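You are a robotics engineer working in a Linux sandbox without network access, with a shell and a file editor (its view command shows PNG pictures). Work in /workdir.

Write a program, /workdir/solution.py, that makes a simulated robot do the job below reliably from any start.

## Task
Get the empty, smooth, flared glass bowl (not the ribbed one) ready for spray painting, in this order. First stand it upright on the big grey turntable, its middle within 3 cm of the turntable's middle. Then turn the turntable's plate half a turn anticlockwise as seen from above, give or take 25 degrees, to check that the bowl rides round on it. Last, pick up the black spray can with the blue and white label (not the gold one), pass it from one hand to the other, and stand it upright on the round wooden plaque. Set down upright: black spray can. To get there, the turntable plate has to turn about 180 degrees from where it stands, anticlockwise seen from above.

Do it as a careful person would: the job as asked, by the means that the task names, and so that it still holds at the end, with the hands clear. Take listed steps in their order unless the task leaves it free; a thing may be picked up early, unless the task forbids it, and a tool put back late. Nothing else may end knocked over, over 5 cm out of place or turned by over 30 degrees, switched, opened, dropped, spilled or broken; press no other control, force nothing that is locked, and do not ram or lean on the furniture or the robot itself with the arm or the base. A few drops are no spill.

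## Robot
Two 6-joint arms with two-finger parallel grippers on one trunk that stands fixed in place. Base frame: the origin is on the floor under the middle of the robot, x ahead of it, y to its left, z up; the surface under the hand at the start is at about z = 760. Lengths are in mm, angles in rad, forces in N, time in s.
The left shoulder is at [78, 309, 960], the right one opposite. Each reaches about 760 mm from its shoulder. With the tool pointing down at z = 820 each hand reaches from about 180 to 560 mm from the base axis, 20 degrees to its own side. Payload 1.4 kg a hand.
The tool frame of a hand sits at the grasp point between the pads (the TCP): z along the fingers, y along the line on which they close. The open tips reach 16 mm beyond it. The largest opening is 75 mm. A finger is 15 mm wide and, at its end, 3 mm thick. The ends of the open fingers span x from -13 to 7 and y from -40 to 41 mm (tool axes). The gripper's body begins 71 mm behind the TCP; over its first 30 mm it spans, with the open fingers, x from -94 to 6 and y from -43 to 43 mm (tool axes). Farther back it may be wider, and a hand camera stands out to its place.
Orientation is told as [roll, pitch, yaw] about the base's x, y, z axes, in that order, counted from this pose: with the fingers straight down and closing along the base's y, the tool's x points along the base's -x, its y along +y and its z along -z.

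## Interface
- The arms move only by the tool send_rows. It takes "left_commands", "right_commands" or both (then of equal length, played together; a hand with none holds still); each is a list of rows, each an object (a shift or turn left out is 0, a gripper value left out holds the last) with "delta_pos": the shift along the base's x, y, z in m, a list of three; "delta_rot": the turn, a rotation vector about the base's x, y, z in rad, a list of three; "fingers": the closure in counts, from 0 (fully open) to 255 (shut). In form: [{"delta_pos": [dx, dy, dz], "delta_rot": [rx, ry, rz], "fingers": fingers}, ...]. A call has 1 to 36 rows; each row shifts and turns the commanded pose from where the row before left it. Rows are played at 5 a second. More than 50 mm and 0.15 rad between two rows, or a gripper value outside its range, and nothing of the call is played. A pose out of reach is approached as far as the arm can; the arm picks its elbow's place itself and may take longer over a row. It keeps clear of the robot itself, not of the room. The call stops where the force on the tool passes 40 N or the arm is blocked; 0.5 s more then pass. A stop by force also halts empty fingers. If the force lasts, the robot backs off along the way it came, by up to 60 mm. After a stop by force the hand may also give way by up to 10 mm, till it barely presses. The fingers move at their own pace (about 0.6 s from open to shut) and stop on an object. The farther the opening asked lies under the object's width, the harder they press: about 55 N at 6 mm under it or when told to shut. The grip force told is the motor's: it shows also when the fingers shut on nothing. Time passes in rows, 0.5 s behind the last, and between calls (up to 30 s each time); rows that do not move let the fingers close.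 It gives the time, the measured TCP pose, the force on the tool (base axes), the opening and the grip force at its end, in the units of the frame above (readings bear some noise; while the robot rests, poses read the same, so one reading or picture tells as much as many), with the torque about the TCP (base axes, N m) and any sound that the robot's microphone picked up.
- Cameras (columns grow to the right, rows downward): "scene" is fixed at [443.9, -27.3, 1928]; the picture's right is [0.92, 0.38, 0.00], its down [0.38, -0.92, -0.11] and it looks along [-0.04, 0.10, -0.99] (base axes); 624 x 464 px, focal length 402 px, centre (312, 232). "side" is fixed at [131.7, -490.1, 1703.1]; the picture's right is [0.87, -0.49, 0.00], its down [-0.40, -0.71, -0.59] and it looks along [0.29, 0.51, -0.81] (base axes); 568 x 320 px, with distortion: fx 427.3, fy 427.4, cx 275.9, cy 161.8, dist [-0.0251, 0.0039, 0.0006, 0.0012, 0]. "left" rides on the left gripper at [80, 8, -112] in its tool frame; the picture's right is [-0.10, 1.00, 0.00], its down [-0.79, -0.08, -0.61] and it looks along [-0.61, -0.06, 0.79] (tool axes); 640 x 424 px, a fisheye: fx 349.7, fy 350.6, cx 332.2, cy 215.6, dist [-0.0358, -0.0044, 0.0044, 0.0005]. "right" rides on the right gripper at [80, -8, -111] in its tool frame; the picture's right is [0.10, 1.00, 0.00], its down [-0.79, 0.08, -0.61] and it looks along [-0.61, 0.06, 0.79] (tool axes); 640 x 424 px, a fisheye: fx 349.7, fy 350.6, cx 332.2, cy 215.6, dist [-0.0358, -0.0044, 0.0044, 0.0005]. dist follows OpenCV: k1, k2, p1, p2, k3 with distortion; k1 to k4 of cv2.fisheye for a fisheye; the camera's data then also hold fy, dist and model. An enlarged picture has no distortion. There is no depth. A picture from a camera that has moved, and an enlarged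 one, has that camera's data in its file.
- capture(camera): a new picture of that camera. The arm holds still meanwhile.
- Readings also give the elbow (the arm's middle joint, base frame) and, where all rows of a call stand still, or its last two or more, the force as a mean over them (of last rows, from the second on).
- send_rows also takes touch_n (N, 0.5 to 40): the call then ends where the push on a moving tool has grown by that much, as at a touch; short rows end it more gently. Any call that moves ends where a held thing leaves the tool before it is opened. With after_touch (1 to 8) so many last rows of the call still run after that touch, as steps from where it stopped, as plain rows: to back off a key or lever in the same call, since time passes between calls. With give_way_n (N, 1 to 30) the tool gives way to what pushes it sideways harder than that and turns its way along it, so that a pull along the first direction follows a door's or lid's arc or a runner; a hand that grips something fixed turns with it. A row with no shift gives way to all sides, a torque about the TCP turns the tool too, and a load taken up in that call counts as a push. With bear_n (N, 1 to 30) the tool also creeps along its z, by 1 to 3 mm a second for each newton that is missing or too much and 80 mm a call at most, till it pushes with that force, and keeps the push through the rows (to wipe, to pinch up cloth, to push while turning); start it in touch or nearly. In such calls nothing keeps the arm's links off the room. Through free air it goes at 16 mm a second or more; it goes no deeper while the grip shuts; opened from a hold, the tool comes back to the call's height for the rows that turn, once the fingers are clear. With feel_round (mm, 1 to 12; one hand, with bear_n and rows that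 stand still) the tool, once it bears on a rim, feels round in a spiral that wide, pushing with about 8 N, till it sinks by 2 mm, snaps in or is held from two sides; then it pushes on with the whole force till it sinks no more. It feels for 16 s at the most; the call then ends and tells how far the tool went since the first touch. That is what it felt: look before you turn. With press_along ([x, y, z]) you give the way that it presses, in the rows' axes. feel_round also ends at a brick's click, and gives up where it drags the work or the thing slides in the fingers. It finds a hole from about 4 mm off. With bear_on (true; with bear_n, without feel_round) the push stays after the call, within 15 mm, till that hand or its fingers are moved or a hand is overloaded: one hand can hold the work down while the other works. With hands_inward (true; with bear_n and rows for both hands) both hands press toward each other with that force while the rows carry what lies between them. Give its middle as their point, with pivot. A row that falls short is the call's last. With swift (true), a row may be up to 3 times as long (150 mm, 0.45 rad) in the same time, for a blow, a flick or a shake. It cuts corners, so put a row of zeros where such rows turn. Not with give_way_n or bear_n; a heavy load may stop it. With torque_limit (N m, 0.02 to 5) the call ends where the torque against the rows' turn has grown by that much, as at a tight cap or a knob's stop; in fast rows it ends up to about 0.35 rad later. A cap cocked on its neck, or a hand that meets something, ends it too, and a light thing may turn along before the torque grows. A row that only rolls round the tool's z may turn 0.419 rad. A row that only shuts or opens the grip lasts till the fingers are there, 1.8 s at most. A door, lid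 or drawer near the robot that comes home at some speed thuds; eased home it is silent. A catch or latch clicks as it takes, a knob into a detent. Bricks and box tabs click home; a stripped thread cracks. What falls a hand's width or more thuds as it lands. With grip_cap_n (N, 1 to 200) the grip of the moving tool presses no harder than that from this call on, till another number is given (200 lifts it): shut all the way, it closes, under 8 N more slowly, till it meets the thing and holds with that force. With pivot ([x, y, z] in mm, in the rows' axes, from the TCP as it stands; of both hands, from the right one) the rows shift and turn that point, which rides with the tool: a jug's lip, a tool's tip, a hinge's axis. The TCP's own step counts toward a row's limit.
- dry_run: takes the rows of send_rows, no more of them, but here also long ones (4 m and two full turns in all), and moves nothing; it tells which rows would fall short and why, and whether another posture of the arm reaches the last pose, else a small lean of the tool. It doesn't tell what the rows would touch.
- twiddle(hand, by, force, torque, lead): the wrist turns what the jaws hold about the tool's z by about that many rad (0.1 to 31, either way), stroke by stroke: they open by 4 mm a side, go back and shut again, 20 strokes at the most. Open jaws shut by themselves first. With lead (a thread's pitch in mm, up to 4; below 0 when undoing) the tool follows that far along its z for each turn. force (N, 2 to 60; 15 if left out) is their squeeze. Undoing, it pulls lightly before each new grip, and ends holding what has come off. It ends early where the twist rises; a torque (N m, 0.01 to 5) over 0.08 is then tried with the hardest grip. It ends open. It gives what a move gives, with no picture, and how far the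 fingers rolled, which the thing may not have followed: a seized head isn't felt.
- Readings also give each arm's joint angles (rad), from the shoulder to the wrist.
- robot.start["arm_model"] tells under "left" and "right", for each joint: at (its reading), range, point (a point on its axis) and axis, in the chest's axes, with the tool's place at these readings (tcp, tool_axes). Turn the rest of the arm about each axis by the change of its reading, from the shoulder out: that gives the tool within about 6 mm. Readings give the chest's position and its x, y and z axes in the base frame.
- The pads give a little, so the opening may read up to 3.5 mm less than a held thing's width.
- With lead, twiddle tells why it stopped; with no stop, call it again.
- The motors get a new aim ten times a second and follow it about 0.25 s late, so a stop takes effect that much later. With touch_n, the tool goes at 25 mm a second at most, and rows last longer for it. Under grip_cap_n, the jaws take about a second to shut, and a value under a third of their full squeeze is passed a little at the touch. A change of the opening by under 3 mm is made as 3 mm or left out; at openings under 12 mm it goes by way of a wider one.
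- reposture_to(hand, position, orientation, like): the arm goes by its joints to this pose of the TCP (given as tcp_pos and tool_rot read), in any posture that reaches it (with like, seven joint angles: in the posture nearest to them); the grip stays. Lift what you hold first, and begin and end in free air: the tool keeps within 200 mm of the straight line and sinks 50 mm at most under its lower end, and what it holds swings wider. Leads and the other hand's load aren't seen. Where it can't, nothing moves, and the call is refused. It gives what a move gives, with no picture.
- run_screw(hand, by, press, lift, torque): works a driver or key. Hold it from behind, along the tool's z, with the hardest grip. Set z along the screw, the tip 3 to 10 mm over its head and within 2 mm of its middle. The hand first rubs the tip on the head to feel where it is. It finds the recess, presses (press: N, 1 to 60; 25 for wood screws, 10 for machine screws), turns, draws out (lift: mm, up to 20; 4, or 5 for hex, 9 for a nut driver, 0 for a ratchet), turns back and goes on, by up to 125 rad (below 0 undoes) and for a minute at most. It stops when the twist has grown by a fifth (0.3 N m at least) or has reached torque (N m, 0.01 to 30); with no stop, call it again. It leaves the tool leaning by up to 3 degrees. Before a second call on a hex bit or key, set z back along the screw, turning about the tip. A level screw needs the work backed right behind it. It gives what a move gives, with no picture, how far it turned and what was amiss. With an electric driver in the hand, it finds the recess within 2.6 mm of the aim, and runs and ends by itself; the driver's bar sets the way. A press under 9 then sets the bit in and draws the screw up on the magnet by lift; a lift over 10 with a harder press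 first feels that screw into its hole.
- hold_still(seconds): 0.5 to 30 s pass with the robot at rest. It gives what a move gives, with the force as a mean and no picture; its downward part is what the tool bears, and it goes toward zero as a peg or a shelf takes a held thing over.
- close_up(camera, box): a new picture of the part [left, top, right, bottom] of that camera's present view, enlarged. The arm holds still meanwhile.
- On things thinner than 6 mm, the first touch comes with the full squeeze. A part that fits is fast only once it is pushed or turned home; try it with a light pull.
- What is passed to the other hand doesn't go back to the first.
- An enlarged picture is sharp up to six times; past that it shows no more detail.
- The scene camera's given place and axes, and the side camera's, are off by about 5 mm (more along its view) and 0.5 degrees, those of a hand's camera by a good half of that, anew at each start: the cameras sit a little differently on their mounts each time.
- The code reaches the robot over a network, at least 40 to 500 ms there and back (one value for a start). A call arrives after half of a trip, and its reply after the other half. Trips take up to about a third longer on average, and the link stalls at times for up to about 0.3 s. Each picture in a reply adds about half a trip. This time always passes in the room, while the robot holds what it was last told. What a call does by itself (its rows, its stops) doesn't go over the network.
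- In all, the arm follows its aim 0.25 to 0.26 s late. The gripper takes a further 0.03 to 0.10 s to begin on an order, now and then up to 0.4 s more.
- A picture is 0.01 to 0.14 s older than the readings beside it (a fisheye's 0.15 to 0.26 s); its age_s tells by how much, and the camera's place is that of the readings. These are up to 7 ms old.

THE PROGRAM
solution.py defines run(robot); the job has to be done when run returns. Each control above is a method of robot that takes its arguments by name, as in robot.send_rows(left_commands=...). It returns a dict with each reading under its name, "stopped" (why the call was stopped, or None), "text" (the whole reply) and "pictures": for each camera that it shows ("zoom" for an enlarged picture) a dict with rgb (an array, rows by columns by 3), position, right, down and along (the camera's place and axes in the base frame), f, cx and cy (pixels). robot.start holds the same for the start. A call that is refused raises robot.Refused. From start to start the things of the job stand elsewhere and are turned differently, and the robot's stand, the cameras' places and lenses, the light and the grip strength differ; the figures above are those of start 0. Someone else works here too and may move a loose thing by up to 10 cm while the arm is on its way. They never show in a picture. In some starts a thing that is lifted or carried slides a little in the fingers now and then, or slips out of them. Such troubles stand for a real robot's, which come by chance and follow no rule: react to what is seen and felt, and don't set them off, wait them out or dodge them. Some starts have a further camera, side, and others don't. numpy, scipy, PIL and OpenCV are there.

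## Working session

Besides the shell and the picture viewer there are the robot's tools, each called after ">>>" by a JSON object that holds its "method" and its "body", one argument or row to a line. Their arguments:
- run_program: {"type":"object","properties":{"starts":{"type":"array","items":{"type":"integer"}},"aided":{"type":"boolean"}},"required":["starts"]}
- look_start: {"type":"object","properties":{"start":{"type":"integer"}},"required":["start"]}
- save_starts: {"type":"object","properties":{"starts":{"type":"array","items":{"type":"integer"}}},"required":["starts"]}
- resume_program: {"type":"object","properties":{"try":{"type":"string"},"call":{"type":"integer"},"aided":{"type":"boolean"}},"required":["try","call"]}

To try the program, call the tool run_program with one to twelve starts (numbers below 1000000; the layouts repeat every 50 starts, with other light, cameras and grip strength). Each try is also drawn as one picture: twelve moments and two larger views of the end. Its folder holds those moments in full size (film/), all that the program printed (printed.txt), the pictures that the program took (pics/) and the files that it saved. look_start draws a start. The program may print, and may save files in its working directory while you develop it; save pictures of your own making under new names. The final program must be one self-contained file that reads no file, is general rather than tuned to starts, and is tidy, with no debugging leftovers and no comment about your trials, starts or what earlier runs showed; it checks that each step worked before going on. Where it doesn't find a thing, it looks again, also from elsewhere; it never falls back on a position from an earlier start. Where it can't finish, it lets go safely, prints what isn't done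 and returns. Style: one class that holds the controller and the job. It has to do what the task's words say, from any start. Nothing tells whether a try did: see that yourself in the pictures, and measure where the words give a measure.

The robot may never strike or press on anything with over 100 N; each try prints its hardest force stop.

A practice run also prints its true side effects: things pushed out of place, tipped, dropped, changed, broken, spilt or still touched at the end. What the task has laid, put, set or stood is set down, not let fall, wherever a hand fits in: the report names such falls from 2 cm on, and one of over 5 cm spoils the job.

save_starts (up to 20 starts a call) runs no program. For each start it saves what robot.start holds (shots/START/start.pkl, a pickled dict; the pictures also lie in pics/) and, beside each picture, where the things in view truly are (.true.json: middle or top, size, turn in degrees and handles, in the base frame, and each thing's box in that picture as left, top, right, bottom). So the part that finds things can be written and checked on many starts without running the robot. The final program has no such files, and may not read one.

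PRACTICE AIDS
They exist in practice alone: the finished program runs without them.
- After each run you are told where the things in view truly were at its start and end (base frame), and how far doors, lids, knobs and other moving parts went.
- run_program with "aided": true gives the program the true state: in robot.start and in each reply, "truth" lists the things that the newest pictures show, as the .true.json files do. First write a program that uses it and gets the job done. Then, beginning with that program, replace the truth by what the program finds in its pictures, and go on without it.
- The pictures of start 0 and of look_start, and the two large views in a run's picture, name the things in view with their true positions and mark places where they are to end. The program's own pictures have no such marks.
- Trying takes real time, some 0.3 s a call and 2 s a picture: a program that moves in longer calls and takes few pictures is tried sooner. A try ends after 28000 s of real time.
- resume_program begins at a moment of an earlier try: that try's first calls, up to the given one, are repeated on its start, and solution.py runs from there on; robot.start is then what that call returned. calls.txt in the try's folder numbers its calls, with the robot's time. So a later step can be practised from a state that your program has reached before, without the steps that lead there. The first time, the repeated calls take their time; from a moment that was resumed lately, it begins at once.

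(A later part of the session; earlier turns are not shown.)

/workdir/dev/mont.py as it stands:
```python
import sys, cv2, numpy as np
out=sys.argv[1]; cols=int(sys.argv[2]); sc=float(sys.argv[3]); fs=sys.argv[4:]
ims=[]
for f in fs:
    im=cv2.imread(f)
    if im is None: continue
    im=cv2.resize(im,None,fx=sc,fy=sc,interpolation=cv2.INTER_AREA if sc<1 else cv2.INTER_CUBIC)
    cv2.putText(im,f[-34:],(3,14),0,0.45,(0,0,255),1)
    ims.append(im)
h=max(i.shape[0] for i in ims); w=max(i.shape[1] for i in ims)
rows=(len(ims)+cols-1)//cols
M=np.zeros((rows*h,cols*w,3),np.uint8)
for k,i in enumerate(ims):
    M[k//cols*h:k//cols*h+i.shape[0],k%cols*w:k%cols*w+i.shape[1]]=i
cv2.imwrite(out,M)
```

```bash
cd /workdir; cat dev/src/60_job.py
```

```text
    # ------------------------------------------------------------------ handling things

    def take(self, hand, name, grasp):
        """Brings a hand to a grasp, guided by its camera, and shuts it."""
        goal = self.things[name] @ grasp
        self.set_gap(hand, OPENING[name])
        self.travel(hand, backed(goal, STANDOFF[name]))
        self.engaged[hand] = name
        for share, doubt in ((1, 30), (0.6, 12), (0, 4.5)):
            stop = backed(goal, share * STANDOFF[name])
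            self.settle(hand, stop, 8, tries=1)
            if not self.sight(hand, name, doubt) and share:
                raise Setback(f"the {name} is not where it was seen")
            self.settle(hand, stop, 4 if share == 1 else 2.5)
        if norm(between(self.where(hand), goal)[:3]) > 8:
            raise Setback(f"the {hand} hand does not get to the {name}")
        self.set_gap(hand, 0)
        width = 4 if name == "bowl" else 2 * (CAN_R if grasp[2, 3] < CAN_SHOULDER else HEAD_Y)
        if not max(width - 6, 0.8) < self.gap(hand) < width + 6:
            raise Setback(f"the fingers did not close well on the {name}")
        self.held[hand] = (name, inv(self.where(hand)) @ self.things[name])

    def load_pose(self, hand):
        return self.where(hand) @ self.held[hand][1]

    def level(self, hand, place, within=4):
        """Measures how the load sits, and brings it upright to a place, turned a little if the arm needs that."""
        self.sight_load(hand)
        load, turns = self.held[hand], np.linspace(-0.3, 0.3, 7)
        goals = upright(place, self.load_pose(hand)) @ spin(turns) @ inv(load[1])
        room = self.room(hand, goals, self.gap(hand), load, ("table", *WORK))
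        self.settle(hand, goals[np.argmax(np.minimum(room, 8) - 20 * np.abs(turns))], within)

    def lift(self, hand):
        """Takes up the load's weight and brings it to its carrying height, level unless it was lying."""
        name, T = self.held[hand][0], self.load_pose(hand)
        height = max(CARRY_HEIGHT[name] - self.altitude(T, name), 0)
        above = raised(self.where(hand), height)
        self.bear(hand, WEIGHT[name])
        self.settle(hand, above, 6, speed=6)
        if not lies(T):
            self.level(hand, T[:3, 3] + height * UP)

    def bring(self, hand, spot):
        """Carries the load, low and upright, to above a spot, in legs that make up for its sliding in the fingers."""
        name, seat = self.held[hand]
        way = self.carry_way(hand, (name, seat), self.where(hand), spot)
        if way is None:
            raise Setback(f"there is no clear way for the {name}")
        for steps in np.array_split(np.arange(1, len(way)), len(way) // 8 + 1):
            if steps[0] > 1:
                self.sight_load(hand)
            leg = way[steps[0] - 1:steps[-1] + 1] @ seat @ inv(self.held[hand][1])
            self.settle(hand, leg[0], 9, tries=1)
            self.follow(hand, leg, 15)

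    def set_down(self, hand, place):
        """Stands the load, which is above a place, on it and lets go."""
        self.level(hand, place + 12 * UP, 3)
        self.glide(hand, raised(self.where(hand), place[2] - self.load_pose(hand)[2, 3]), 3)
        self.let_go(hand)

    def let_go(self, hand):
        """Hands the load's weight over to what is under it, and draws the hand back. A load that sinks on is kept."""
        name, start = self.held[hand][0], self.where(hand)
        self.relax(hand)
        if self.relax(hand) > 10:
            self.burden[hand] = WEIGHT[name]
            self.glide(hand, raised(start, 12), 5)
            raise Setback(f"nothing bears the {name} here")
        self.disown(hand)
        self.back_off(hand)

    def disown(self, hand):
        """Notes that a hand's load now stands under where it was held."""
        name, T = self.held[hand][0], self.load_pose(hand)
        self.things[name] = upright((*T[:2, 3], self.ground(T[:3, 3], name)), T)
        self.held[hand] = None

    def back_off(self, hand):
        """Opens a hand that is at a thing and draws it back without brushing the thing."""
        name, here = self.engaged[hand], self.where(hand)
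        self.held[hand] = None
        if name in OPENING:
            self.set_gap(hand, OPENING[name])
        self.engaged[hand] = None
        if name in OPENING:
            self.bear(hand, 0)
            self.settle(hand, here, 2.5, tries=2)
            self.glide(hand, backed(here, STANDOFF[name]), 9)
        elif name:
            self.bear(hand, 0)
            self.glide(hand, raised(here, 35), 9)

    def has_moved(self, name):
        """Looks whether a thing has been moved, and notes where to. One that is hidden counts as unmoved."""
        T = self.locate(self.scene_picture(without_can=True), name)
        if T is None or not 6 < norm(T[:2, 3] - self.things[name][:2, 3]) < 130:
            return False
        self.things[name] = T
        return True

    def deliver(self, hand, under):
        """Stands the load on the plate or the plaque, following this if it is moved meanwhile."""
        self.has_moved(under)
        for _ in range(4):
            place = self.things[under] if under == "plate" else self.can_spot()
            spot = self.landing(hand, self.held[hand], self.where(hand), place)
            if spot is None:
                break
            self.bring(hand, spot)
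            if self.sight(hand, under, 20) or not self.has_moved(under):
                return self.set_down(hand, spot[:3, 3])
        raise Setback(f"the {hand} hand cannot bring the {self.held[hand][0]} to the {under}")

    def stand_on_table(self, hand, spot):
        """Carries the load to a free spot of the table and stands it there."""
        self.bring(hand, spot)
        self.sight(hand)
        self.set_down(hand, spot[:3, 3])

    def put_aside(self, hand):
        """Stands a hand's load on a free spot of the table nearby, or else right where it is."""
        name = self.held[hand][0]
        self.lift(hand)
        here, spots = self.load_pose(hand)[:3, 3], self.free_spots(name, 20)
        for place in spots[np.argsort(norm(spots[:, :3, 3] - here, axis=1))[:60:12]]:
            spot = self.landing(hand, self.held[hand], self.where(hand), place)
            if spot is not None:
                return self.stand_on_table(hand, spot)
        self.set_down(hand, vec(*here[:2], self.ground(here, name)))

    def clear_hands(self):
        """Empties both hands without letting anything fall, and parks the arms."""
        for hand in SIDE:
            if self.held[hand] and not self.grips(hand):
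                self.disown(hand)
                self.burden[hand] = 0.0
        if all(self.held.values()):
            self.bear(self.giver, WEIGHT["can"])
            self.back_off(OTHER[self.giver])
        for hand in sorted(SIDE, key=lambda hand: bool(self.held[hand])):
            if self.held[hand]:
                self.park(OTHER[hand])
                self.put_aside(hand)
            self.back_off(hand)
        for hand in SIDE:
            self.park(hand)

    # ------------------------------------------------------------------ the job

    def find(self, name):
        """Finds a thing with the scene camera, or else with a hand's. The can may cover the plaque."""
        T = self.locate(self.overview, name)
        around = [self.things[name][:3, 3]] if name in self.things else []
        if T is None and name == "can":
            T = self.locate(self.overview, name, lying=True)
        if T is None and name == "plaque" and around:
            covered = cdist(carry(self.things["can"], spaced(0 * UP, CAN_H * UP)), around).min() < PLAQUE_R
            T = self.things[name] if covered else None
        for place, hand in itertools.product(around + [(450, 150, TABLE), (450, -250, TABLE)], SIDE):
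            if T is None:
                self.look_at(hand, np.array(place) + [(0, 0, 0), (80, 0, 0), (-80, 0, 0), (0, 80, 0), (0, -80, 0)])
                T = self.locate(self.hand_picture(hand), name)
                self.park(hand)
        if T is None:
            raise Setback(f"the {name} is nowhere to be seen")
        self.things[name] = T

    def find_tick(self):
        """Finds the direction of the plate's tick with the scene camera, or else with a hand's."""
        plate = self.things["plate"]
        pic = self.close_up(plate[:3, 3], 130)
        tick = self.tick_angle(pic) if pic else None
        for hand, side in itertools.product(("right", "left"), (1, -1)):
            if tick is None:
                self.look_at(hand, plate[:3, 3] + side * self.ring(100, 0, 12)[:7, :3])
                self.sight(hand, "plate")
                tick = self.tick_angle(self.hand_picture(hand))
                self.park(hand)
        if tick is None:
            raise Setback("the plate's tick does not show")
        return tick

    def survey(self):
        """Finds the job's things and how far the plate has turned."""
        self.overview = self.scene_picture()
        if not self.things:
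            self.locate_slab(self.overview)
            for score, T in self.ring_places(self.overview, "ribbed")[:1]:
                if score > 0.68:
                    self.things["ribbed"] = T
        for name in WORK:
            self.find(name)
        feet = [carry(T, self.ring(FOOT_R[name], 0, 12)[:, :3])[:, :2] for name, T in self.things.items()]
        self.footing = np.vstack([self.footing, *feet])
        tick = self.find_tick()
        if self.first_tick is None:
            self.first_tick = tick
        self.turned = wrap(tick - self.first_tick - 2) + 2

    def place_bowl(self):
        """Stands the bowl on the plate, or first where a hand that reaches the plate can take it."""
        plate = self.things["plate"]
        cost, hand, grasp, spot = self.plan_move("bowl", plate[None])
        direct = cost < 3
        if not direct:
            spots, grasps = self.free_spots("bowl", 30), self.bowl_grasps()
            onward = np.min([self.access(h, "bowl", spots[:, None, None] @ grasps).min((1, 2))
                             + self.access(h, "bowl", plate @ grasps, ignore=("plate",)).min() for h in SIDE], 0)
            away = norm(spots[:, :2, 3] - self.things["bowl"][:2, 3], axis=1)
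            staged = self.plan_move("bowl", spots, onward + norm(spots[:, :2, 3] - plate[:2, 3], axis=1) / 150
                                    + 10 * (away < 50))
            direct = cost <= staged[0]
            if not direct:
                cost, hand, grasp, spot = staged
        if hand is None:
            raise Setback("neither hand can move the bowl")
        self.take(hand, "bowl", grasp)
        self.lift(hand)
        if direct:
            self.deliver(hand, "plate")
        else:
            self.stand_on_table(hand, spot)

    def turn_plate(self):
        """Gives the plate one stroke with shut fingertips near its rim."""
        hand, way = self.plan_stroke(pi - self.turned)
        self.set_gap(hand, 0)
        self.travel(hand, raised(way[0], 35))
        self.engaged[hand] = "plate"
        if not self.sight(hand, "plate"):
            raise Setback("the plate is not where it was seen")
        self.settle(hand, raised(way[0], 10), 3)
        self.glide(hand, way[0], 4)
        self.bear(hand, -PRESS)
        self.follow(hand, way, 8)
        self.back_off(hand)

    def right_can(self):
        """Stands a can that has fallen over on the table again, if possible with the hand that it was passed to."""
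        spots = self.free_spots("can", 45)
        away = norm(spots[:, :3, 3] - self.things["can"][:3, 3], axis=1)
        for hands in ([self.receiver], SIDE) if self.receiver else (SIDE,):
            _, hand, grasp, spot = self.plan_move("can", spots, away / 150, hands)
            if hand:
                self.take(hand, "can", grasp)
                self.lift(hand)
                return self.stand_on_table(hand, spot)
        raise Setback("neither hand can stand the can up")

    def move_can(self):
        """Takes the can, passes it to the other hand unless that is done, and stands it on the plaque."""
        if lies(self.things["can"]):
            return self.right_can()
        if self.receiver:
            _, hand, grasp, _ = self.plan_move("can", self.can_spot()[None], hands=[self.receiver])
            if hand:
                self.take(hand, "can", grasp)
                self.lift(hand)
                return self.deliver(hand, "plaque")
        self.giver, grasp, meeting, taking = self.plan_pass()
        giver, taker = self.giver, OTHER[self.giver]
        self.take(giver, "can", grasp)
        self.lift(giver)
        self.bring(giver, raised(meeting, -CARRY_HEIGHT["can"]))
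        self.level(giver, meeting[:3, 3])
        self.things["can"] = self.load_pose(giver)
        self.take(taker, "can", taking)
        self.bear(giver, WEIGHT["can"] / 2)
        self.bear(taker, WEIGHT["can"])
        self.bear(giver, 0)
        self.receiver = taker
        self.back_off(giver)
        self.park(giver)
        self.level(taker, meeting[:3, 3])
        self.deliver(taker, "plaque")

    def steps_left(self):
        """What is still to do, in order, as (description, step)."""
        def off(name, T):
            return norm(self.things[name][:2, 3] - T[:2, 3])

        seen = self.first_tick is not None
        steps = [("the bowl is not on the turntable's middle", self.place_bowl,
                  seen and off("bowl", self.things["plate"]) < 21),
                 ("the plate has not made its half turn", self.turn_plate, abs(self.turned - pi) < radians(11)),
                 ("the can is not passed over and stood on the plaque", self.move_can,
                  self.receiver and off("can", self.can_spot()) < 19 and not lies(self.things["can"]))]
        return [(text, step) for text, step, done in steps if not done]

    def run(self):
        """Looks, does the first step that is still due, and looks again, till all is done."""
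        for hand in SIDE:
            self.fit_mount(hand, self.robot.start["pictures"][hand])
        setbacks = []
        for rounds_left in range(ROUNDS, 0, -1):
            try:
                self.clear_hands()
                if len(setbacks) > 3 and len(set(setbacks[-4:])) == 1:
                    break
                self.survey()
                steps = self.steps_left()
                if not steps or rounds_left <= 3:
                    break
                for hand in SIDE:
                    if not self.sightings[hand]:
                        self.calibrate(hand)
                        self.park(hand)
                steps[0][1]()
                setbacks.clear()
            except Setback as setback:
                setbacks.append(str(setback))
                print(f"Setback: {setback}.")
        undone = "; ".join(text for text, _ in self.steps_left())
        print(f"Not done: {undone}." if undone else "Done.")


def run(robot):
    Job(robot).run()
```

```bash
cd /workdir; grep -v '   [lr] ' runs/027_start120/log.txt | sed -n '150,300p' | grep -v 'INSPECT plate\|INSPECT bowl\|SIGHT right can'; echo; sed -n '/^#195 /,/^#208 /p' runs/027_start120/log.txt | cut -c1-220; ls runs/027_start120 runs/027_start120/film; cat runs/027_start120/printed.txt
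```

```text
#319 t533 DELIVER right plaque
#321 t533 INSPECT plaque sup 0.91 at [ 422.1 -218.1  760. ] | vs true [ 3.1 -8.1  0. ] tilt 0.0/0 z760.0
#321 t533 BRING right [ 422.  -218.1  772. ]z[ 0.  0. 10.]
#324 t536 SIGHT right plaque sup 0.40 REJECTED change [0. 0. 0.] [0. 0. 0.] err [ 1.  -6.7  1.5] [ 0.1 -1.1 -1.1] | vs true [ 3.  -8.1  0. ] tilt 0.0/0 z760.0
#326 t536 INSPECT plaque sup 0.82 at [ 422.1 -218.1  760. ] | vs true [ 3.1 -8.1  0. ] tilt 0.0/0 z760.0
#326 t536 SET_DOWN right 
#328 t537 LOAD right can sup 0.70 change [0.5 0.1 0.1] [-0.  -0.1  0.1] | vs true [ 5.  -7.6  0.8] tilt 1.4/1 z805.0 dyaw -1
#330 t542 LET_GO right
#330 t542 RELAX right
#331 t544 RELAX right
#339 t562 SURVEY
#342 t562 INSPECT can sup 0.78 at [ 391.8 -208.1  772. ] | vs true [ 3.8 -7.1  0.5] tilt 0.0/0 z772.0 dyaw -1
#343 t562 INSPECT plaque sup 0.90 at [ 421.9 -218.2  760. ] | vs true [ 3.9 -8.2  0. ] tilt 0.0/0 z760.0
#345 t562 TURN 181.3 true 181.5 left 1
#345 t562 MOVE_CAN
#345 t562 TAKE right can [  2.3   0.  220.9]z[ 6.4  0.  -7.7]
#358 t586 LIFT right
#362 t592 LOAD right can sup 0.67 change [-0.9  1.4  0.6] [0.3 0.2 0.1] | vs true [ 4.  -6.1  1.4] tilt 0.8/1 z800.0 dyaw 0
#362 t592 DELIVER right plaque
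#364 t592 INSPECT plaque sup 0.88 at [ 421.9 -218.3  760. ] | vs true [ 3.9 -8.3  0. ] tilt 0.0/0 z760.0
#364 t592 BRING right [ 421.9 -218.2  772. ]z[ 0.  0. 10.]
#367 t596 SIGHT right plaque sup 0.40 REJECTED change [ 0.1 -0.  -0. ] [ 0.  -0.  -0.1] err [ 1.1 -6.8  1.5] [ 0.1 -1.1 -1.1] | vs true [ 3.9 -8.2  0. ] tilt 0.0/0 z760.0
#369 t596 INSPECT plaque sup 0.80 at [ 422.  -218.2  760. ] | vs true [ 4.  -8.2  0. ] tilt 0.0/0 z760.0
#369 t596 SET_DOWN right 
#371 t597 LOAD right can sup 0.68 change [-0.1 -0.3 -0.1] [-0. -0.  0.] | vs true [ 4.7 -7.8  1. ] tilt 1.2/1 z806.0 dyaw -1
#373 t602 LET_GO right
#373 t602 RELAX right
#374 t604 RELAX right
#382 t623 SURVEY
#385 t623 INSPECT can sup 0.75 at [ 396.2 -208.6  772. ] | vs true [ 4.2 -7.6  0.5] tilt 0.0/0 z772.0 dyaw -0
#386 t623 INSPECT plaque sup 0.93 at [ 421.9 -218.2  760. ] | vs true [ 3.9 -8.2  0. ] tilt 0.0/0 z760.0
#388 t623 TURN 181.1 true 181.5 left 1
#388 t623 MOVE_CAN
#388 t623 TAKE right can [  2.3   0.  220.9]z[ 6.4  0.  -7.7]
#402 t647 LIFT right
#406 t652 LOAD right can sup 0.73 change [-3.1  2.1  1.3] [0.4 0.5 0.2] | vs true [ 3.  -7.9  1.9] tilt 1.2/1 z799.0 dyaw -0
#406 t652 DELIVER right plaque
#408 t652 INSPECT plaque sup 0.85 at [ 421.8 -218.2  760. ] | vs true [ 3.8 -8.2  0. ] tilt 0.0/0 z760.0
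#408 t652 BRING right [ 421.9 -218.2  772. ]z[ 0.  0. 10.]
#411 t656 SIGHT right plaque sup 0.33 REJECTED change [0. 0. 0.] [0. 0. 0.] err [ 1.1 -6.8  1.6] [ 0.1 -1.1 -1.1] | vs true [ 3.9 -8.2  0. ] tilt 0.0/0 z760.0
#413 t656 INSPECT plaque sup 0.80 at [ 421.9 -218.1  760. ] | vs true [ 3.9 -8.1  0. ] tilt 0.0/0 z760.0
#413 t656 SET_DOWN right 
#415 t658 LOAD right can sup 0.72 change [0. 0. 0.] [-0.   0.  -0.1] | vs true [ 3.  -7.8  2.1] tilt 1.7/1 z804.0 dyaw -1
#419 t664 LET_GO right
#419 t664 RELAX right
#420 t666 RELAX right
#426 t683 SURVEY
#429 t683 INSPECT can sup 0.76 at [ 396.3 -210.1  772. ] | vs true [ 3.3 -7.1  0.5] tilt 0.0/0 z772.0 dyaw -1
#430 t683 INSPECT plaque sup 0.91 at [ 421.8 -218.3  760. ] | vs true [ 3.8 -8.3  0. ] tilt 0.0/0 z760.0
#432 t683 TURN 181.1 true 181.5 left 1
#432 t683 MOVE_CAN
#432 t683 TAKE right can [  2.3   0.  220.9]z[ 6.4  0.  -7.7]
#445 t707 LIFT right
#449 t712 LOAD right can sup 0.70 change [-2.5  1.4  0.2] [0.2 0.3 0.6] | vs true [ 3.5 -7.8  1.4] tilt 1.1/1 z799.0 dyaw -1
#449 t712 DELIVER right plaque
#451 t712 INSPECT plaque sup 0.86 at [ 421.8 -218.3  760. ] | vs true [ 3.8 -8.3  0. ] tilt 0.0/0 z760.0
#451 t712 BRING right [ 421.8 -218.3  772. ]z[ 0.  0. 10.]
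#454 t716 SIGHT right plaque sup 0.22 REJECTED change [ 0. -0. -0.] [ 0.  -0.  -0.1] err [ 1.1 -6.8  1.5] [ 0.1 -1.1 -1.2] | vs true [ 3.8 -8.3  0. ] tilt 0.0/0 z760.0
#456 t716 INSPECT plaque sup 0.78 at [ 421.9 -218.3  760. ] | vs true [ 3.9 -8.3  0. ] tilt 0.0/0 z760.0
#456 t716 SET_DOWN right 
#458 t718 LOAD right can sup 0.67 change [0.1 0.4 0.1] [ 0.1 -0.   0.2] | vs true [ 4.3 -7.6  0.6] tilt 1.6/1 z805.0 dyaw 0
#461 t724 LET_GO right
#461 t724 RELAX right
#462 t725 RELAX right
#468 t742 SURVEY
#471 t742 INSPECT can sup 0.76 at [ 383.9 -201.7  772. ] | vs true [ 3.9 -7.7  0.5] tilt 0.0/0 z772.0 dyaw -1
#472 t742 INSPECT plaque sup 0.86 at [ 421.5 -218.2  760. ] | vs true [ 3.5 -8.2  0. ] tilt 0.0/0 z760.0
#474 t742 TURN 181.1 true 181.5 left 1
#474 t742 MOVE_CAN
#474 t742 TAKE right can [  2.3   0.  220.9]z[ 6.4  0.  -7.7]
#486 t765 LIFT right
#490 t770 LOAD right can sup 0.66 change [-1.7  0.1 -0.7] [0.1 0.4 0. ] | vs true [ 3.  -5.8  0.1] tilt 1.1/1 z795.0 dyaw -1
#491 t771 DELIVER right plaque
#493 t771 INSPECT plaque sup 0.89 at [ 421.5 -218.2  760. ] | vs true [ 3.5 -8.2  0. ] tilt 0.0/0 z760.0
#493 t771 BRING right [ 421.5 -218.2  772. ]z[ 0.  0. 10.]
#496 t775 SIGHT right plaque sup 0.37 REJECTED change [0.  0.1 0.1] [ 0.  0. -0.] err [ 0.9 -6.7  1.6] [ 0.1 -1.1 -1.1] | vs true [ 3.5 -8.2  0. ] tilt 0.0/0 z760.0
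#498 t775 INSPECT plaque sup 0.81 at [ 421.5 -218.2  760. ] | vs true [ 3.5 -8.2  0. ] tilt 0.0/0 z760.0
#498 t775 SET_DOWN right 
#500 t776 LOAD right can sup 0.70 change [-0.6  0.4  1. ] [0.1 0.1 0.2] | vs true [ 4.  -8.   1.5] tilt 0.7/1 z803.0 dyaw -1
#503 t782 LET_GO right
#503 t782 RELAX right
#504 t784 RELAX right
#510 t801 SURVEY
#513 t801 INSPECT can sup 0.74 at [ 422. -217.  772.] | vs true [ 4.  -7.   0.5] tilt 0.0/0 z772.0 dyaw 0
#514 t801 INSPECT plaque sup 0.87 at [ 421.5 -218.2  760. ] | vs true [ 3.5 -8.2  0. ] tilt 0.0/0 z760.0
#516 t801 TURN 181.1 true 181.5 left 0
#516 t801 TURN 181.1 true 181.5 left 0
#516 t801 SAY Done.

#195 t360 SIGHT right plaque sup 0.35 REJECTED change [ 0.1 -0.   0.1] [-0. -0. -0.] err [ 1.7 -6.9 -1.8] [-0.3  1.4 -0.4] | vs true [ 3.5 -8.1  0. ] tilt 0.0/0 z760.0
#197 t360 INSPECT plaque sup 0.87 at [ 422.5 -218.1  760. ] | vs true [ 3.5 -8.1  0. ] tilt 0.0/0 z760.0
#197 t360 SET_DOWN right 
#199 t361 LOAD right can sup 0.62 change [2.  2.  0.1] [ 1.1 -0.8  0.4] | vs true [ 2.3 -5.1  0.9] tilt 0.7/3 z803.0 dyaw -2
#200 t364   r 8r  at [ 424. -203.  918.] miss [ 1.1 -0.8  6.7] [-0.4 -1.3  0.3] B5.5/7.3 F [-2.  2. -3.] w 64.6  
#201 t365   r 1r  at [ 422. -202.  912.] miss [-0.4  1.   0.7] [-0.1 -0.3  0.1] B5.5/7.3 F [ 1. -2. -3.] w 64.6  
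#202 t368   r 10r  at [ 423. -202.  902.] miss [0.5 0.1 2.7] [ 0.  -0.  -0.1] B5.5/7.1 F [ 1. -0. -2.] w 64.6  
#202 t368 LET_GO right
#202 t368 RELAX right
#203 t369   r 5r  at [ 422. -203.  902.] moved [-0.4 -1.5 -0.1] [-1.5  1.4  0.5] B0.0/2.4 F [ 1. -1. -5.] w 64.6  
#203 t369 RELAX right
#204 t371   r 5r  at [ 423. -204.  902.] moved [ 0.3 -0.8  0.1] [-1.7  0.9  0.6] B0.0/2.3 F [-0.  2. -4.] w 64.6  
#205 t372   r 5r f0 at [ 423. -204.  903.] moved [ 0.4 -0.1  0.8] [ 0.1 -0.1  0. ] B0.0/1.9 F [-2. -2. -4.] w 74.9  
#206 t374   r 5r  at [ 423. -204.  903.] miss [0.  0.  0.2] [-0.  -0.  -0.1] B0.0/1.9 F [ 1. -1. -3.] w 74.9  
#207 t377   r 12r  at [ 414. -256.  937.] miss [2.5 0.7 8.7] [-0.8 -0.5  0.6] B0.0/0.0 F [-2.  3.  0.] w 74.9  
#208 t382   r 23r  at [ 139. -528. 1118.] miss [ 3.4 -1.3  9.3] [-1.1  0.2  0.5] B0.0/0.6 F [-0.  2. -5.] w 74.9  
runs/027_start120:
calls.txt
dump.pkl
film
film.png
log.txt
pics
printed.txt
solution.py
v014.jpg
v017.jpg
v021.jpg
v025.jpg
v030.jpg
v033.jpg
v037.jpg
v044.jpg
v051.jpg
v054.jpg
v057.jpg
v059.jpg
v079.jpg
v098.jpg
v118.jpg
v136.jpg
v139.jpg
v142.jpg
v147.jpg
v151.jpg
v154.jpg
v157.jpg
v162.jpg
v166.jpg
v170.jpg
v181.jpg
v186.jpg
v189.jpg
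v192.jpg
v195.jpg
v199.jpg
v219.jpg
v223.jpg
v228.jpg
v234.jpg
v239.jpg
v243.jpg
v264.jpg
v268.jpg
v271.jpg
v277.jpg
v282.jpg
v286.jpg
v306.jpg
v309.jpg
v313.jpg
v319.jpg
v324.jpg
v328.jpg
v349.jpg
v353.jpg
v356.jpg
v362.jpg
v367.jpg
v371.jpg
v392.jpg
v396.jpg
v400.jpg
v406.jpg
v411.jpg
v415.jpg
v436.jpg
v440.jpg
v443.jpg
v449.jpg
v454.jpg
v458.jpg
v478.jpg
v481.jpg
v485.jpg
v490.jpg
v496.jpg
v500.jpg

runs/027_start120/film:
00_0s.png
01_53s.png
02_104s.png
03_168s.png
04_263s.png
05_382s.png
06_474s.png
07_532s.png
08_592s.png
09_656s.png
10_742s.png
11_803s.png
Done.
```

```bash
cd /workdir; cat dev/src/00_head.py dev/src/20_move.py
```

```text
"""Stands the flared glass bowl on the turntable, turns the plate half a turn, then passes the
black spray can from hand to hand and stands it on the wooden plaque.

Lengths are in mm and angles in rad. A pose is a 4 x 4 matrix in the base frame. A thing's pose
has its origin in the middle of its foot and z along its axis.
"""
import itertools

import cv2
import numpy as np
from numpy import pi, radians
from numpy.linalg import inv, norm
from scipy.ndimage import maximum_filter
from scipy.spatial import Delaunay
from scipy.spatial.distance import cdist
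from scipy.spatial.transform import Rotation

# The robot.
SIDE = {"left": 1.0, "right": -1.0}
OTHER = {"left": "right", "right": "left"}
SHOULDER = {hand: np.array([60.0, 300 * side, 960.0]) for hand, side in SIDE.items()}
UPPER_ARM, FOREARM, FOREARM_BEND = 264.0, 252.2, 0.2402
WRIST, HAND, TCP_OFFSET = 73.8, 166.4, 44.1
JOINT_LOW = np.array([-2.58, -1.53, 0.42, -1.536, -1.45, -2.059])
JOINT_HIGH = np.array([2.58, 2.05, 3.05, 1.536, 1.45, 2.059])
SLAB_MIDDLE, SLAB_HALF = np.array([41.5, 0.0, 826.5]), np.array([121.5, 430.0, 33.5])
FINGERS_DOWN = np.diag([-1.0, 1.0, -1.0, 1.0])
OPEN_GAP = 75.0
LARGE_LEAD = 0.115  # a call counts as blocked if it ends with the tool turned much more than this from its command
COMPLIANCE = np.array([10.0, 10.5, 9.0, 78.0, 80.0, 70.0]) * 1e-6  # rad per N mm
FRICTION = np.array([3.0, 8.0, 5.0, 4.0, 4.0, 4.0]) * 1e-3  # the lead at which a joint starts to move

# The things.
TABLE = 760.0
PLATE_TOP, PLATE_R = 786.0, 119.0
PLAQUE_TOP, PLAQUE_R = 772.0, 60.0
BOWL_R, BOWL_H, BOWL_LEAN = 88.5, 92.5, radians(38)
RIBBED_R, RIBBED_H = 104.0, 87.0
CAN_R, CAN_H, CAN_SHOULDER, CAN_LABEL = 33.0, 227.0, 171.0, 165.0
HEAD_X, HEAD_Y = (-31.0, 19.0), 17.0
TRIGGER = np.array([(-30, 0, 204, 9), (-35, 0, 192, 9), (-39, 0, 182, 8)], float)
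FOOT_R = {"plate": 100.0, "plaque": 40.0, "bowl": 40.0, "ribbed": 50.0, "can": 15.0}
WORK = ("plate", "can", "plaque", "bowl")

# The handling.
WEIGHT = {"bowl": 4.7, "can": 5.5}
CENTRE_HEIGHT = {"bowl": 40.0, "can": 105.0}
PLAY = np.array([6.0, 2.5, 6.0, 0.03, 0.03, 0.025])  # how far a load shifts and turns in the fingers, in tool axes
PRESS = 4.0
CARRY_HEIGHT = {"bowl": 24.0, "can": 30.0}
OPENING = {"bowl": 56.0, "can": OPEN_GAP}
STANDOFF = {"bowl": 75.0, "can": 60.0}
ROAM = 350.0  # how far an arm may go beyond the area between the shoulders and the job's things
ROUNDS = 20
STEP = 14.0
TURNS = np.arange(24) * pi / 12

UP = np.array([0.0, 0.0, 1.0])


def unit(v):
    return v / (norm(v, axis=-1, keepdims=True) + 1e-12)


def wrap(angle):
    return (angle + pi) % (2 * pi) - pi


def vec(*parts):
    return np.stack(np.broadcast_arrays(*parts), -1).astype(float)


def spaced(a, b):
    """Points from a to b, at most a step apart."""
    return np.linspace(a, b, int(norm(b - a) / STEP) + 2)


def pose(place=(0, 0, 0), turn=(0, 0, 0)):
    """Poses from places and rotation vectors."""
    place, turn = np.broadcast_arrays(np.asarray(place, float), np.asarray(turn, float))
    T = np.zeros(place.shape[:-1] + (4, 4))
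    T[..., :3, :3] = Rotation.from_rotvec(turn.reshape(-1, 3).copy()).as_matrix().reshape(T[..., :3, :3].shape)
    T[..., :3, 3], T[..., 3, 3] = place, 1
    return T


def spin(angle):
    return pose(turn=vec(0, 0, angle))


def tool(place, heading, tilt, roll):
    """A tool pose that leans from straight down toward a heading and rolls about its fingers."""
    return pose(place) @ spin(heading) @ pose(turn=vec(0, -tilt, 0)) @ FINGERS_DOWN @ spin(roll)


def carry(T, points):
    """Points given in the frames T, in the base frame."""
    return np.asarray(points, float) @ np.swapaxes(T[..., :3, :3], -1, -2) + T[..., None, :3, 3]


def nudge(T, twist):
    """T shifted by twist[:3] and turned about its own origin by twist[3:], in base axes."""
    twist = np.asarray(twist, float)
    moved = pose(turn=twist[..., 3:]) @ T
    moved[..., :3, 3] = T[..., :3, 3] + twist[..., :3]
    return moved


def between(A, B):
    """The twist that nudges A to B."""
    R = B[..., :3, :3] @ np.swapaxes(A[..., :3, :3], -1, -2)
    turn = Rotation.from_matrix(R.reshape(-1, 3, 3)).as_rotvec().reshape(R.shape[:-1])
    return np.concatenate([B[..., :3, 3] - A[..., :3, 3], turn], -1)


def raised(T, height):
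    return pose(vec(0, 0, height)) @ T


def backed(T, distance):
    return T @ pose(vec(0, 0, -distance))


def lean(T):
    return float(np.arccos(np.clip(T[2, 2], -1, 1)))


def lies(T):
    return lean(T) > 0.5


def heading_of(T):
    return np.arctan2(T[..., 1, 0], T[..., 0, 0])


def upright(place, T):
    """The pose at a place that is level and heads like T."""
    return pose(place) @ spin(heading_of(T))


class Setback(Exception):
    """A step did not go as planned: look again and start it over."""


class Job:
    """The controller and the job."""

    def __init__(self, robot):
        self.robot = robot
        self.now = robot.start
        self.rng = np.random.default_rng(0)
        self.command = {hand: self.reading(hand) for hand in SIDE}
        self.sightings = {hand: [] for hand in SIDE}
        self.mount = {}
        self.things = {}
        self.footing = np.zeros((0, 2))
        self.held = {hand: None for hand in SIDE}
        self.slab = SLAB_MIDDLE.copy()
        self.engaged = {hand: None for hand in SIDE}
        self.burden = {hand: 0.0 for hand in SIDE}
        self.overview = self.first_tick = self.giver = self.receiver = None
        self.turned = 0.0

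    # ------------------------------------------------------------------ moving

    def send(self, hand, targets, fingers=None):
        """Plays commanded poses as rows, up to one that falls short. A stop or a lost load is a setback."""
        rows, poses = [], [self.command[hand]]
        for target in targets:
            step = between(poses[-1], target)
            count = int(max(norm(step[:3]) / 45, norm(step[3:]) / 0.14)) + 1
            row = {"delta_pos": (step[:3] / count / 1000).tolist(), "delta_rot": (step[3:] / count).tolist()}
            rows += [row] * count
            poses += list(nudge(poses[-1], np.linspace(0, 1, count + 1)[1:, None] * step))
        if fingers is not None:
            rows[0] = {**rows[0], "fingers": fingers}
        for first in range(0, len(rows), 36):
            try:
                self.now = self.robot.send_rows(**{hand + "_commands": rows[first:first + 36]})
            except self.robot.Refused as refusal:
                raise Setback(f"a move was refused: {refusal}") from None
            if self.now["stopped"]:
                self.command[hand], self.burden[hand] = self.reading(hand), 0.0
                raise Setback(f"the {hand} arm was stopped: {self.now['stopped']}")
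            self.command[hand] = poses[min(first + 36, len(rows))]
            for holder, load in self.held.items():
                if load and not self.grips(holder):
                    raise Setback(f"the {load[0]} has slipped out of the {holder} hand")
            if "out of reach" in self.now["text"]:
                joints = self.joints(hand, self.reading(hand))
                self.command[hand] = self.chain(hand, joints + self.sag(hand, joints, self.burden[hand]))[0]
                return

    def sag(self, hand, joints, burden):
        """The lead that the soft joints need to bear so many N of load, or below 0 to press the tips down."""
        T, points, axes = self.chain(hand, joints)
        load = self.held[hand]
        at = carry(T @ load[1], [CENTRE_HEIGHT[load[0]] * UP]) if load else carry(T, [16 * UP])
        return COMPLIANCE * np.cross(axes, at - points)[..., 2] * np.asarray(burden)[..., None]

    def drive(self, hand, targets, burden=None):
        """Makes the readings pass through these poses, leading the joints by their sag and friction."""
        while len(targets) > 34:
            self.drive(hand, targets[:30])
            targets = targets[30:]
        here = self.joints(hand, self.reading(hand))
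        lead = self.joints(hand, self.command[hand]) - here - self.sag(hand, here, self.burden[hand])
        friction = np.clip(lead, -FRICTION, FRICTION)
        burdens = np.linspace(self.burden[hand], self.burden[hand] if burden is None else burden, len(targets) + 1)
        joints = self.joints(hand, targets)
        steps = np.diff(joints, axis=0, prepend=here[None])
        unexplained = (lead - friction) * np.exp(-np.cumsum(norm(steps, axis=1)) / 0.8)[:, None]
        sags = self.sag(hand, joints, burdens[1:])
        commands = joints + sags + unexplained
        for command, step in zip(commands, steps):
            friction = np.clip(friction + 6 * step, -FRICTION, FRICTION)
            command += friction
        if norm(between(targets[-1], self.chain(hand, commands[-1])[0])[3:]) > LARGE_LEAD:
            resting_on_friction = commands[-1] - friction - 0.6 * FRICTION * np.sign(sags[-1])
            commands = np.vstack([commands, commands[-1], resting_on_friction])
        self.burden[hand] = burdens[-1]
        self.send(hand, self.chain(hand, np.clip(commands, JOINT_LOW - 0.04 * (JOINT_LOW > 0), JOINT_HIGH))[0])
        if norm(between(self.reading(hand), targets[-1]) / ([32] * 3 + [0.2] * 3)) > 1:
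            raise Setback(f"the {hand} arm is held back")

    @staticmethod
    def paced(way, speed):
        """The poses of a way, spaced evenly at so many mm a row, with a soft start and end."""
        steps = between(way[:-1], way[1:])
        size = np.maximum(norm(steps[:, :3], axis=-1), 280 * norm(steps[:, 3:], axis=-1)) + 1e-6
        along = np.r_[0, np.cumsum(size)]
        count = int(along[-1] / speed) + 1
        shares = np.r_[0.35, 0.7, np.ones(count), 0.7, 0.45, 0.2] if count > 2 else np.ones(count)
        marks = np.cumsum(shares) / shares.sum() * along[-1]
        i = np.clip(np.searchsorted(along, marks) - 1, 0, len(size) - 1)
        return nudge(way[i], steps[i] * ((marks - along[i]) / size[i])[:, None])

    def follow(self, hand, way, speed):
        """Moves the tool along true poses that begin about where it is."""
        if way is None:
            raise Setback(f"there is no clear way for the {hand} arm")
        self.drive(hand, self.paced(self.as_read(hand, way), speed))

    def travel(self, hand, goal, **room):
        """Moves an empty hand round whatever is in its way."""
        if norm(between(self.reading(hand), self.command[hand]) / ([14] * 3 + [0.06] * 3)) > 1:
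            self.command[hand] = self.reading(hand)
        self.follow(hand, self.free_route(hand, goal, gap=self.gap(hand), **room), 32)

    def glide(self, hand, goal, speed):
        """Moves the tool straight to a true pose."""
        here = self.where(hand)
        self.follow(hand, nudge(here, np.linspace(0, 1, 8)[:, None] * between(here, goal)), speed)

    def settle(self, hand, goal, within, speed=8, tries=3):
        """Glides to a true pose, again where the tool comes to rest too far off."""
        for _ in range(tries):
            miss = between(self.where(hand), goal)
            if norm(miss[:3]) < within and norm(miss[3:]) < within / 100:
                return
            self.glide(hand, goal, speed)

    def bear(self, hand, burden):
        """Eases to another burden without moving."""
        self.drive(hand, np.repeat(self.reading(hand)[None], 5, 0), burden)

    def relax(self, hand):
        """Eases the command to where the tool is, so that it neither bears nor presses. Returns how far it sinks."""
        before, command = self.reading(hand), self.command[hand]
        self.burden[hand] = 0.0
        self.send(hand, nudge(command, np.linspace(0.2, 1, 5)[:, None] * between(command, before)))
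        return before[2, 3] - self.reading(hand)[2, 3]

    def pause(self, hand, rows, fingers=None):
        self.send(hand, np.repeat(self.command[hand][None], rows, 0), fingers)

    def set_gap(self, hand, gap):
        if gap == 0 or abs(gap - self.gap(hand)) > 3:
            self.pause(hand, 5, round(255 * (1 - gap / OPEN_GAP)))

    def rise(self, hand):
        """Lifts a hand from where it starts by leaning the whole arm back."""
        joints = self.joints(hand, self.where(hand)) - np.linspace(0, 0.35, 10)[:, None] * np.eye(6)[1]
        self.follow(hand, self.chain(hand, joints)[0], 25)

    def park(self, hand):
        """Folds an arm out to its side, clear of the table and of the scene camera's view."""
        goal = self.chain(hand, [1.25 * SIDE[hand], -0.35, 1.65, 1.25, 0, 0])[0]
        if not self.things and self.where(hand)[2, 3] < TABLE + CAN_H + 60:
            self.rise(hand)
        if norm(self.where(hand)[:3, 3] - goal[:3, 3]) > 40:
            self.travel(hand, goal)
```

```bash
cd /workdir; sed -n '/^#241 /,/^#254 /p' runs/027_start120/log.txt | cut -c1-220; echo; sed -n '/^#498 /,/^#510 /p' runs/027_start120/log.txt | cut -c1-220; python3 dev/mont.py tmp/m120.png 2 1 runs/027_start120/v199.jpg runs/027_start120/v243.jpg runs/027_start120/v228.jpg runs/027_start120/v500.jpg; cat dev/hook.py
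```

```text
#241 t418 INSPECT plaque sup 0.81 at [ 422.5 -218.1  760. ] | vs true [ 3.5 -8.1  0. ] tilt 0.0/0 z760.0
#241 t418 SET_DOWN right 
#243 t420 LOAD right can sup 0.70 change [ 0.2 -0.1  0.2] [-0.  -0.1 -0.1] | vs true [ 3.6 -4.7  1.5] tilt 1.8/2 z802.0 dyaw -0
#244 t422   r 8r  at [ 424. -212. 1002.] miss [0.8 1.6 1.3] [0.8 0.5 0.7] B5.5/8.5 F [ 1.  1. -3.] w 37.8  
#245 t425   r 10r  at [ 424. -211.  994.] miss [-0.6  0.6  4.8] [ 0.2 -0.3 -0.1] B5.5/8.4 F [ 0.  1. -1.] w 37.8  
#245 t425 LET_GO right
#245 t425 RELAX right
#246 t426   r 5r  at [ 421. -212.  992.] moved [-3.  -0.3 -1.9] [0.8 3.3 0.8] B0.0/5.1 F [-5. -2. -4.] w 37.8  
#246 t426 RELAX right
#247 t428   r 5r  at [ 420. -212.  992.] moved [-1.4 -0.4  0.6] [1.1 2.6 0.5] B0.0/4.9 F [-3. -2. -5.] w 37.8  
#248 t430   r 5r f0 at [ 421. -212.  994.] moved [1.5 0.1 2.1] [-0.4 -0.4  0.4] B0.0/3.4 F [-0.  1. -2.] w 74.6  
#249 t432   r 5r  at [ 421. -212.  994.] miss [0.1 0.  0.1] [0. 0. 0.] B0.0/3.4 F [-0. -0. -2.] w 74.6  
#250 t432   r 1r  at [ 420. -213.  996.] miss [ 0.7 -1.1  3.4] [-0.4 -0.2  0. ] B0.0/1.9 F [ 0. -0.  1.] w 74.6  
#251 t433   r 1r  at [ 421. -212.  994.] miss [ 1.1 -0.   1.9] [0.3 0.  0. ] B0.0/1.7 F [1. 2. 0.] w 74.6  
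#252 t436   r 12r  at [ 398. -189. 1045.] miss [ 2.1 -0.7  2. ] [0.6 0.4 0.4] B0.0/2.1 F [-2. -3. -2.] w 74.6  
#253 t443   r 30r  at [ 190. -518. 1103.] miss [ 2.3 -1.5 10.4] [-1.2 -0.3  0.7] B0.0/0.5 F [-0.  1. -2.] w 74.6  
#254 t445   r 7r  at [ 138. -526. 1110.] moved [-51.8  -8.8   7.4] [  2.1 -14.  -29.1] B0.0/1.0 F [ 2. -2.  4.] w 74.6  

#498 t775 INSPECT plaque sup 0.81 at [ 421.5 -218.2  760. ] | vs true [ 3.5 -8.2  0. ] tilt 0.0/0 z760.0
#498 t775 SET_DOWN right 
#500 t776 LOAD right can sup 0.70 change [-0.6  0.4  1. ] [0.1 0.1 0.2] | vs true [ 4.  -8.   1.5] tilt 0.7/1 z803.0 dyaw -1
#501 t779   r 8r  at [ 423. -210. 1005.] miss [0.2 2.8 2.1] [ 0.5 -0.2 -0.2] B5.5/6.3 F [-1. -0. -2.] w 37.8  
#502 t780   r 1r  at [ 422. -212. 1002.] miss [-0.8  1.  -0.9] [ 0.3 -0.1 -0.3] B5.5/6.6 F [ 1.  0. -5.] w 37.8  
#503 t782   r 9r  at [ 422. -212.  992.] miss [0.7 0.3 1.1] [-0.3  0.1  0.4] B5.5/6.0 F [ 0.  1. -1.] w 37.8  
#503 t782 LET_GO right
#503 t782 RELAX right
#504 t784   r 5r  at [ 422. -211.  992.] moved [-0.5  1.  -0.5] [0.1 0.1 0.1] B0.0/0.2 F [-1. -2. -0.] w 37.8  
#504 t784 RELAX right
#505 t785   r 5r  at [ 422. -210.  992.] moved [-0.2  0.5  0. ] [-0.   0.   0.1] B0.0/0.0 F [-1. -3.  0.] w 37.8  
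#506 t787   r 5r f0 at [ 422. -211.  992.] moved [ 0.2 -0.7  0.1] [-0.   0.  -0.1] B0.0/0.0 F [ 1. -1.  0.] w 74.6  
#507 t789   r 5r  at [ 422. -211.  992.] miss [0. 0. 0.] [0. 0. 0.] B0.0/0.0 F [1. 0. 0.] w 74.6  
#508 t792   r 12r  at [ 392. -181. 1034.] miss [-1.3  2.  -3.4] [0.5 0.5 0. ] B0.0/1.3 F [-1. -2. -1.] w 74.6  
#509 t799   r 30r  at [ 203. -507. 1104.] miss [-1.8  2.2 -0.2] [-0.2 -0.3 -0.2] B0.0/-0.7 F [ 2. -1.  3.] w 74.6  
#510 t801   r 7r  at [ 136. -523. 1107.] moved [-66.9 -16.1   2.7] [  4.4 -11.5 -29.2] B0.0/-0.9 F [ 2.  0. -1.] w 74.6  
import pickle, traceback, builtins
np.set_printoptions(precision=1,suppress=True,linewidth=220)
NM={'plate':'turntable plate','plaque':'round wooden plaque','bowl':'flared bowl','can':'black spray paint can'}
def tw(t): return f'{t[:3]} {np.degrees(t[3:])}'
class Spy:
    def __init__(s,r): s.r=r; s.start=r.start; s.Refused=r.Refused; s.n=0; s.truth={}; s.last=None
    def __getattr__(s,k):
        f=getattr(s.r,k)
        def g(**kw):
            s.n+=1; o=f(**kw); s.last=o
            if o.get('pictures') and o.get('truth'): s.fresh={t['name']:t for t in o['truth']}; s.truth.update(s.fresh)
            return o
        return g
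class Dev(Job):
    def __init__(s,r):
        super().__init__(Spy(r)); s.out=open('log.txt','w'); s.last_align=None; globals()['print']=s.say; s.dump=[]
    def say(s,*a): s.log('SAY',*a); builtins.print(str(a[0])[:150],*a[1:])
    def log(s,*a): builtins.print(f'#{s.robot.n} t{s.now["time_s"]:.0f}',*a,file=s.out,flush=True)
    def tr(s,name,T):
        t=s.robot.truth.get(NM.get(name))
        if not t: return ''
        h={'bowl':47,'can':113.5,'plaque':6,'plate':-4}[name]
        return f'| vs true {carry(T,[(0,0,h)])[0]-t["centre"]} tilt {np.degrees(lean(T)):.1f}/{t.get("tilt")} z{t.get("foot_top_z",[0])[0]}'+(f' dyaw {np.degrees(wrap(heading_of(T)-radians(t["yaw"]))):.0f}' if name=='can' else '')
    def send(s,hand,targets,fingers=None,**kw):
        before=s.reading(hand); r=None; aim=getattr(s,'aim',None); s.aim=None
        try: super().send(hand,targets,fingers)
        except Setback as e: r=str(e); raise
        finally:
            o=s.now; q=s.joints(hand,s.reading(hand)); lead=s.joints(hand,targets[-1])-q; k=s.sag(hand,q,1.0)/FRICTION
            if len(targets)>1 or r or norm(between(before,s.reading(hand))[:3])>1.5:
                s.log(f'  {hand[0]} {len(targets)}r',f'f{fingers}' if fingers is not None else '','at',s.reading(hand)[:3,3].round(),'miss '+tw(between(aim,s.reading(hand))) if aim is not None else 'moved '+tw(between(before,s.reading(hand))),f'B{s.burden[hand]:.1f}/{(lead/FRICTION)@k/(k@k):.1f}','F',np.array(o[hand+'_force']).round(),'w',o[hand+'_grip_width'],r or '',{k:v for k,v in o.items() if not k.startswith(('left_','right_','chest','left joints','right joints')) and k not in('time_s','text','pictures','stopped','truth')} or '')
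    def drive(s,hand,targets,burden=None):
        s.aim=targets[-1]; super().drive(hand,targets,burden)
    def align(s,pic,outline,pivot,spread,seeds=1500):
        r=super().align(pic,outline,pivot,spread,seeds); s.aligns=getattr(s,'aligns',[])[-3:]+[(pic,outline,pivot,r)]; return r
    def draw(s,tag,k):
        im=None
        for pic,outline,pivot,(t,_,found) in s.aligns[-k:]:
            if im is None:
                im=(255*(pic['rgb']/255.)**0.8).astype(np.uint8); im[pic['hidden']]//=2
                for u,v in s.drawn(pic,outline,pivot,np.zeros((1,6)))[0][0]:
                    if abs(u)+abs(v)<4000: cv2.circle(im,(int(u),int(v)),1,(0,90,255),-1)
            for (u,v),f in zip(s.drawn(pic,outline,pivot,t[None])[0][0],found):
                if abs(u)+abs(v)<4000: cv2.circle(im,(int(u),int(v)),1,(0,200,0) if f>0.5 else (255,0,0),-1)
        cv2.putText(im,f'{s.robot.n} {tag}',(5,18),0,0.6,(255,0,255),2); cv2.imwrite(f'v{s.robot.n:03d}.jpg',im[:,:,::-1])
    def hand_picture(s,hand):
        pic=super().hand_picture(hand)
        s.dump.append((s.robot.n,hand,{k:v for k,v in s.now.items() if k not in('pictures','text')},{k:v for k,v in pic.items() if k not in('rgb','edges','hidden')},dict(s.things),dict(s.held),dict(s.mount),{h:list(v) for h,v in s.sightings.items()},dict(s.robot.truth)))
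        return pic
    def sight(s,hand,focus=None,*a):
        T=s.where(hand); ok=super().sight(hand,focus,*a); r=s.support(s.aligns[-1][3][2])
        s.log(f"SIGHT {hand} {focus} sup {r:.2f}{'' if ok else ' REJECTED'} change",tw(between(T,s.where(hand))),'err',tw(s.error(hand,s.reading(hand))),s.tr(focus,s.things[focus]) if focus else ''); s.draw(f'{hand} {focus} {r:.2f}',2 if focus else 1); return ok
    def sight_load(s,hand,**kw):
        n,a=s.held[hand]; super().sight_load(hand); r=s.support(s.aligns[-1][3][2]); T=s.where(hand)
        s.log(f'LOAD {hand} {n} sup {r:.2f} change',tw(between(T@a,T@s.held[hand][1])),s.tr(n,T@s.held[hand][1])); s.draw(f'{hand} load {r:.2f}',2); return r
    def inspect(s,name,T):
        r=super().inspect(name,T); s.log(f'INSPECT {name} sup {r[0]:.2f} at',r[1][:3,3],s.tr(name,r[1])); return r
    def steps_left(s):
        r=super().steps_left(); s.log(f'TURN {np.degrees(s.turned):.1f} true',s.robot.truth.get('turntable plate',{}).get('now'),'left',len(r)); return r
def traced(name):
    def f(s,*a,**k):
        s.log(name.upper(),*[x if isinstance(x,str) else (f'{x[:3,3]}z{x[:3,2]*10}' if getattr(x,'shape',0)==(4,4) else '') for x in a]); return getattr(Job,name)(s,*a,**k)
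    setattr(Dev,name,f)
for n in 'take relax lift bring set_down let_go survey place_bowl turn_plate move_can deliver calibrate'.split():
    if hasattr(Job,n): traced(n)
def run(robot):
    j=Dev(robot)
    try: j.run()
    except Exception: j.log(traceback.format_exc()); builtins.print(traceback.format_exc()[-300:])
    pickle.dump(j.dump,open('dump.pkl','wb'))
```

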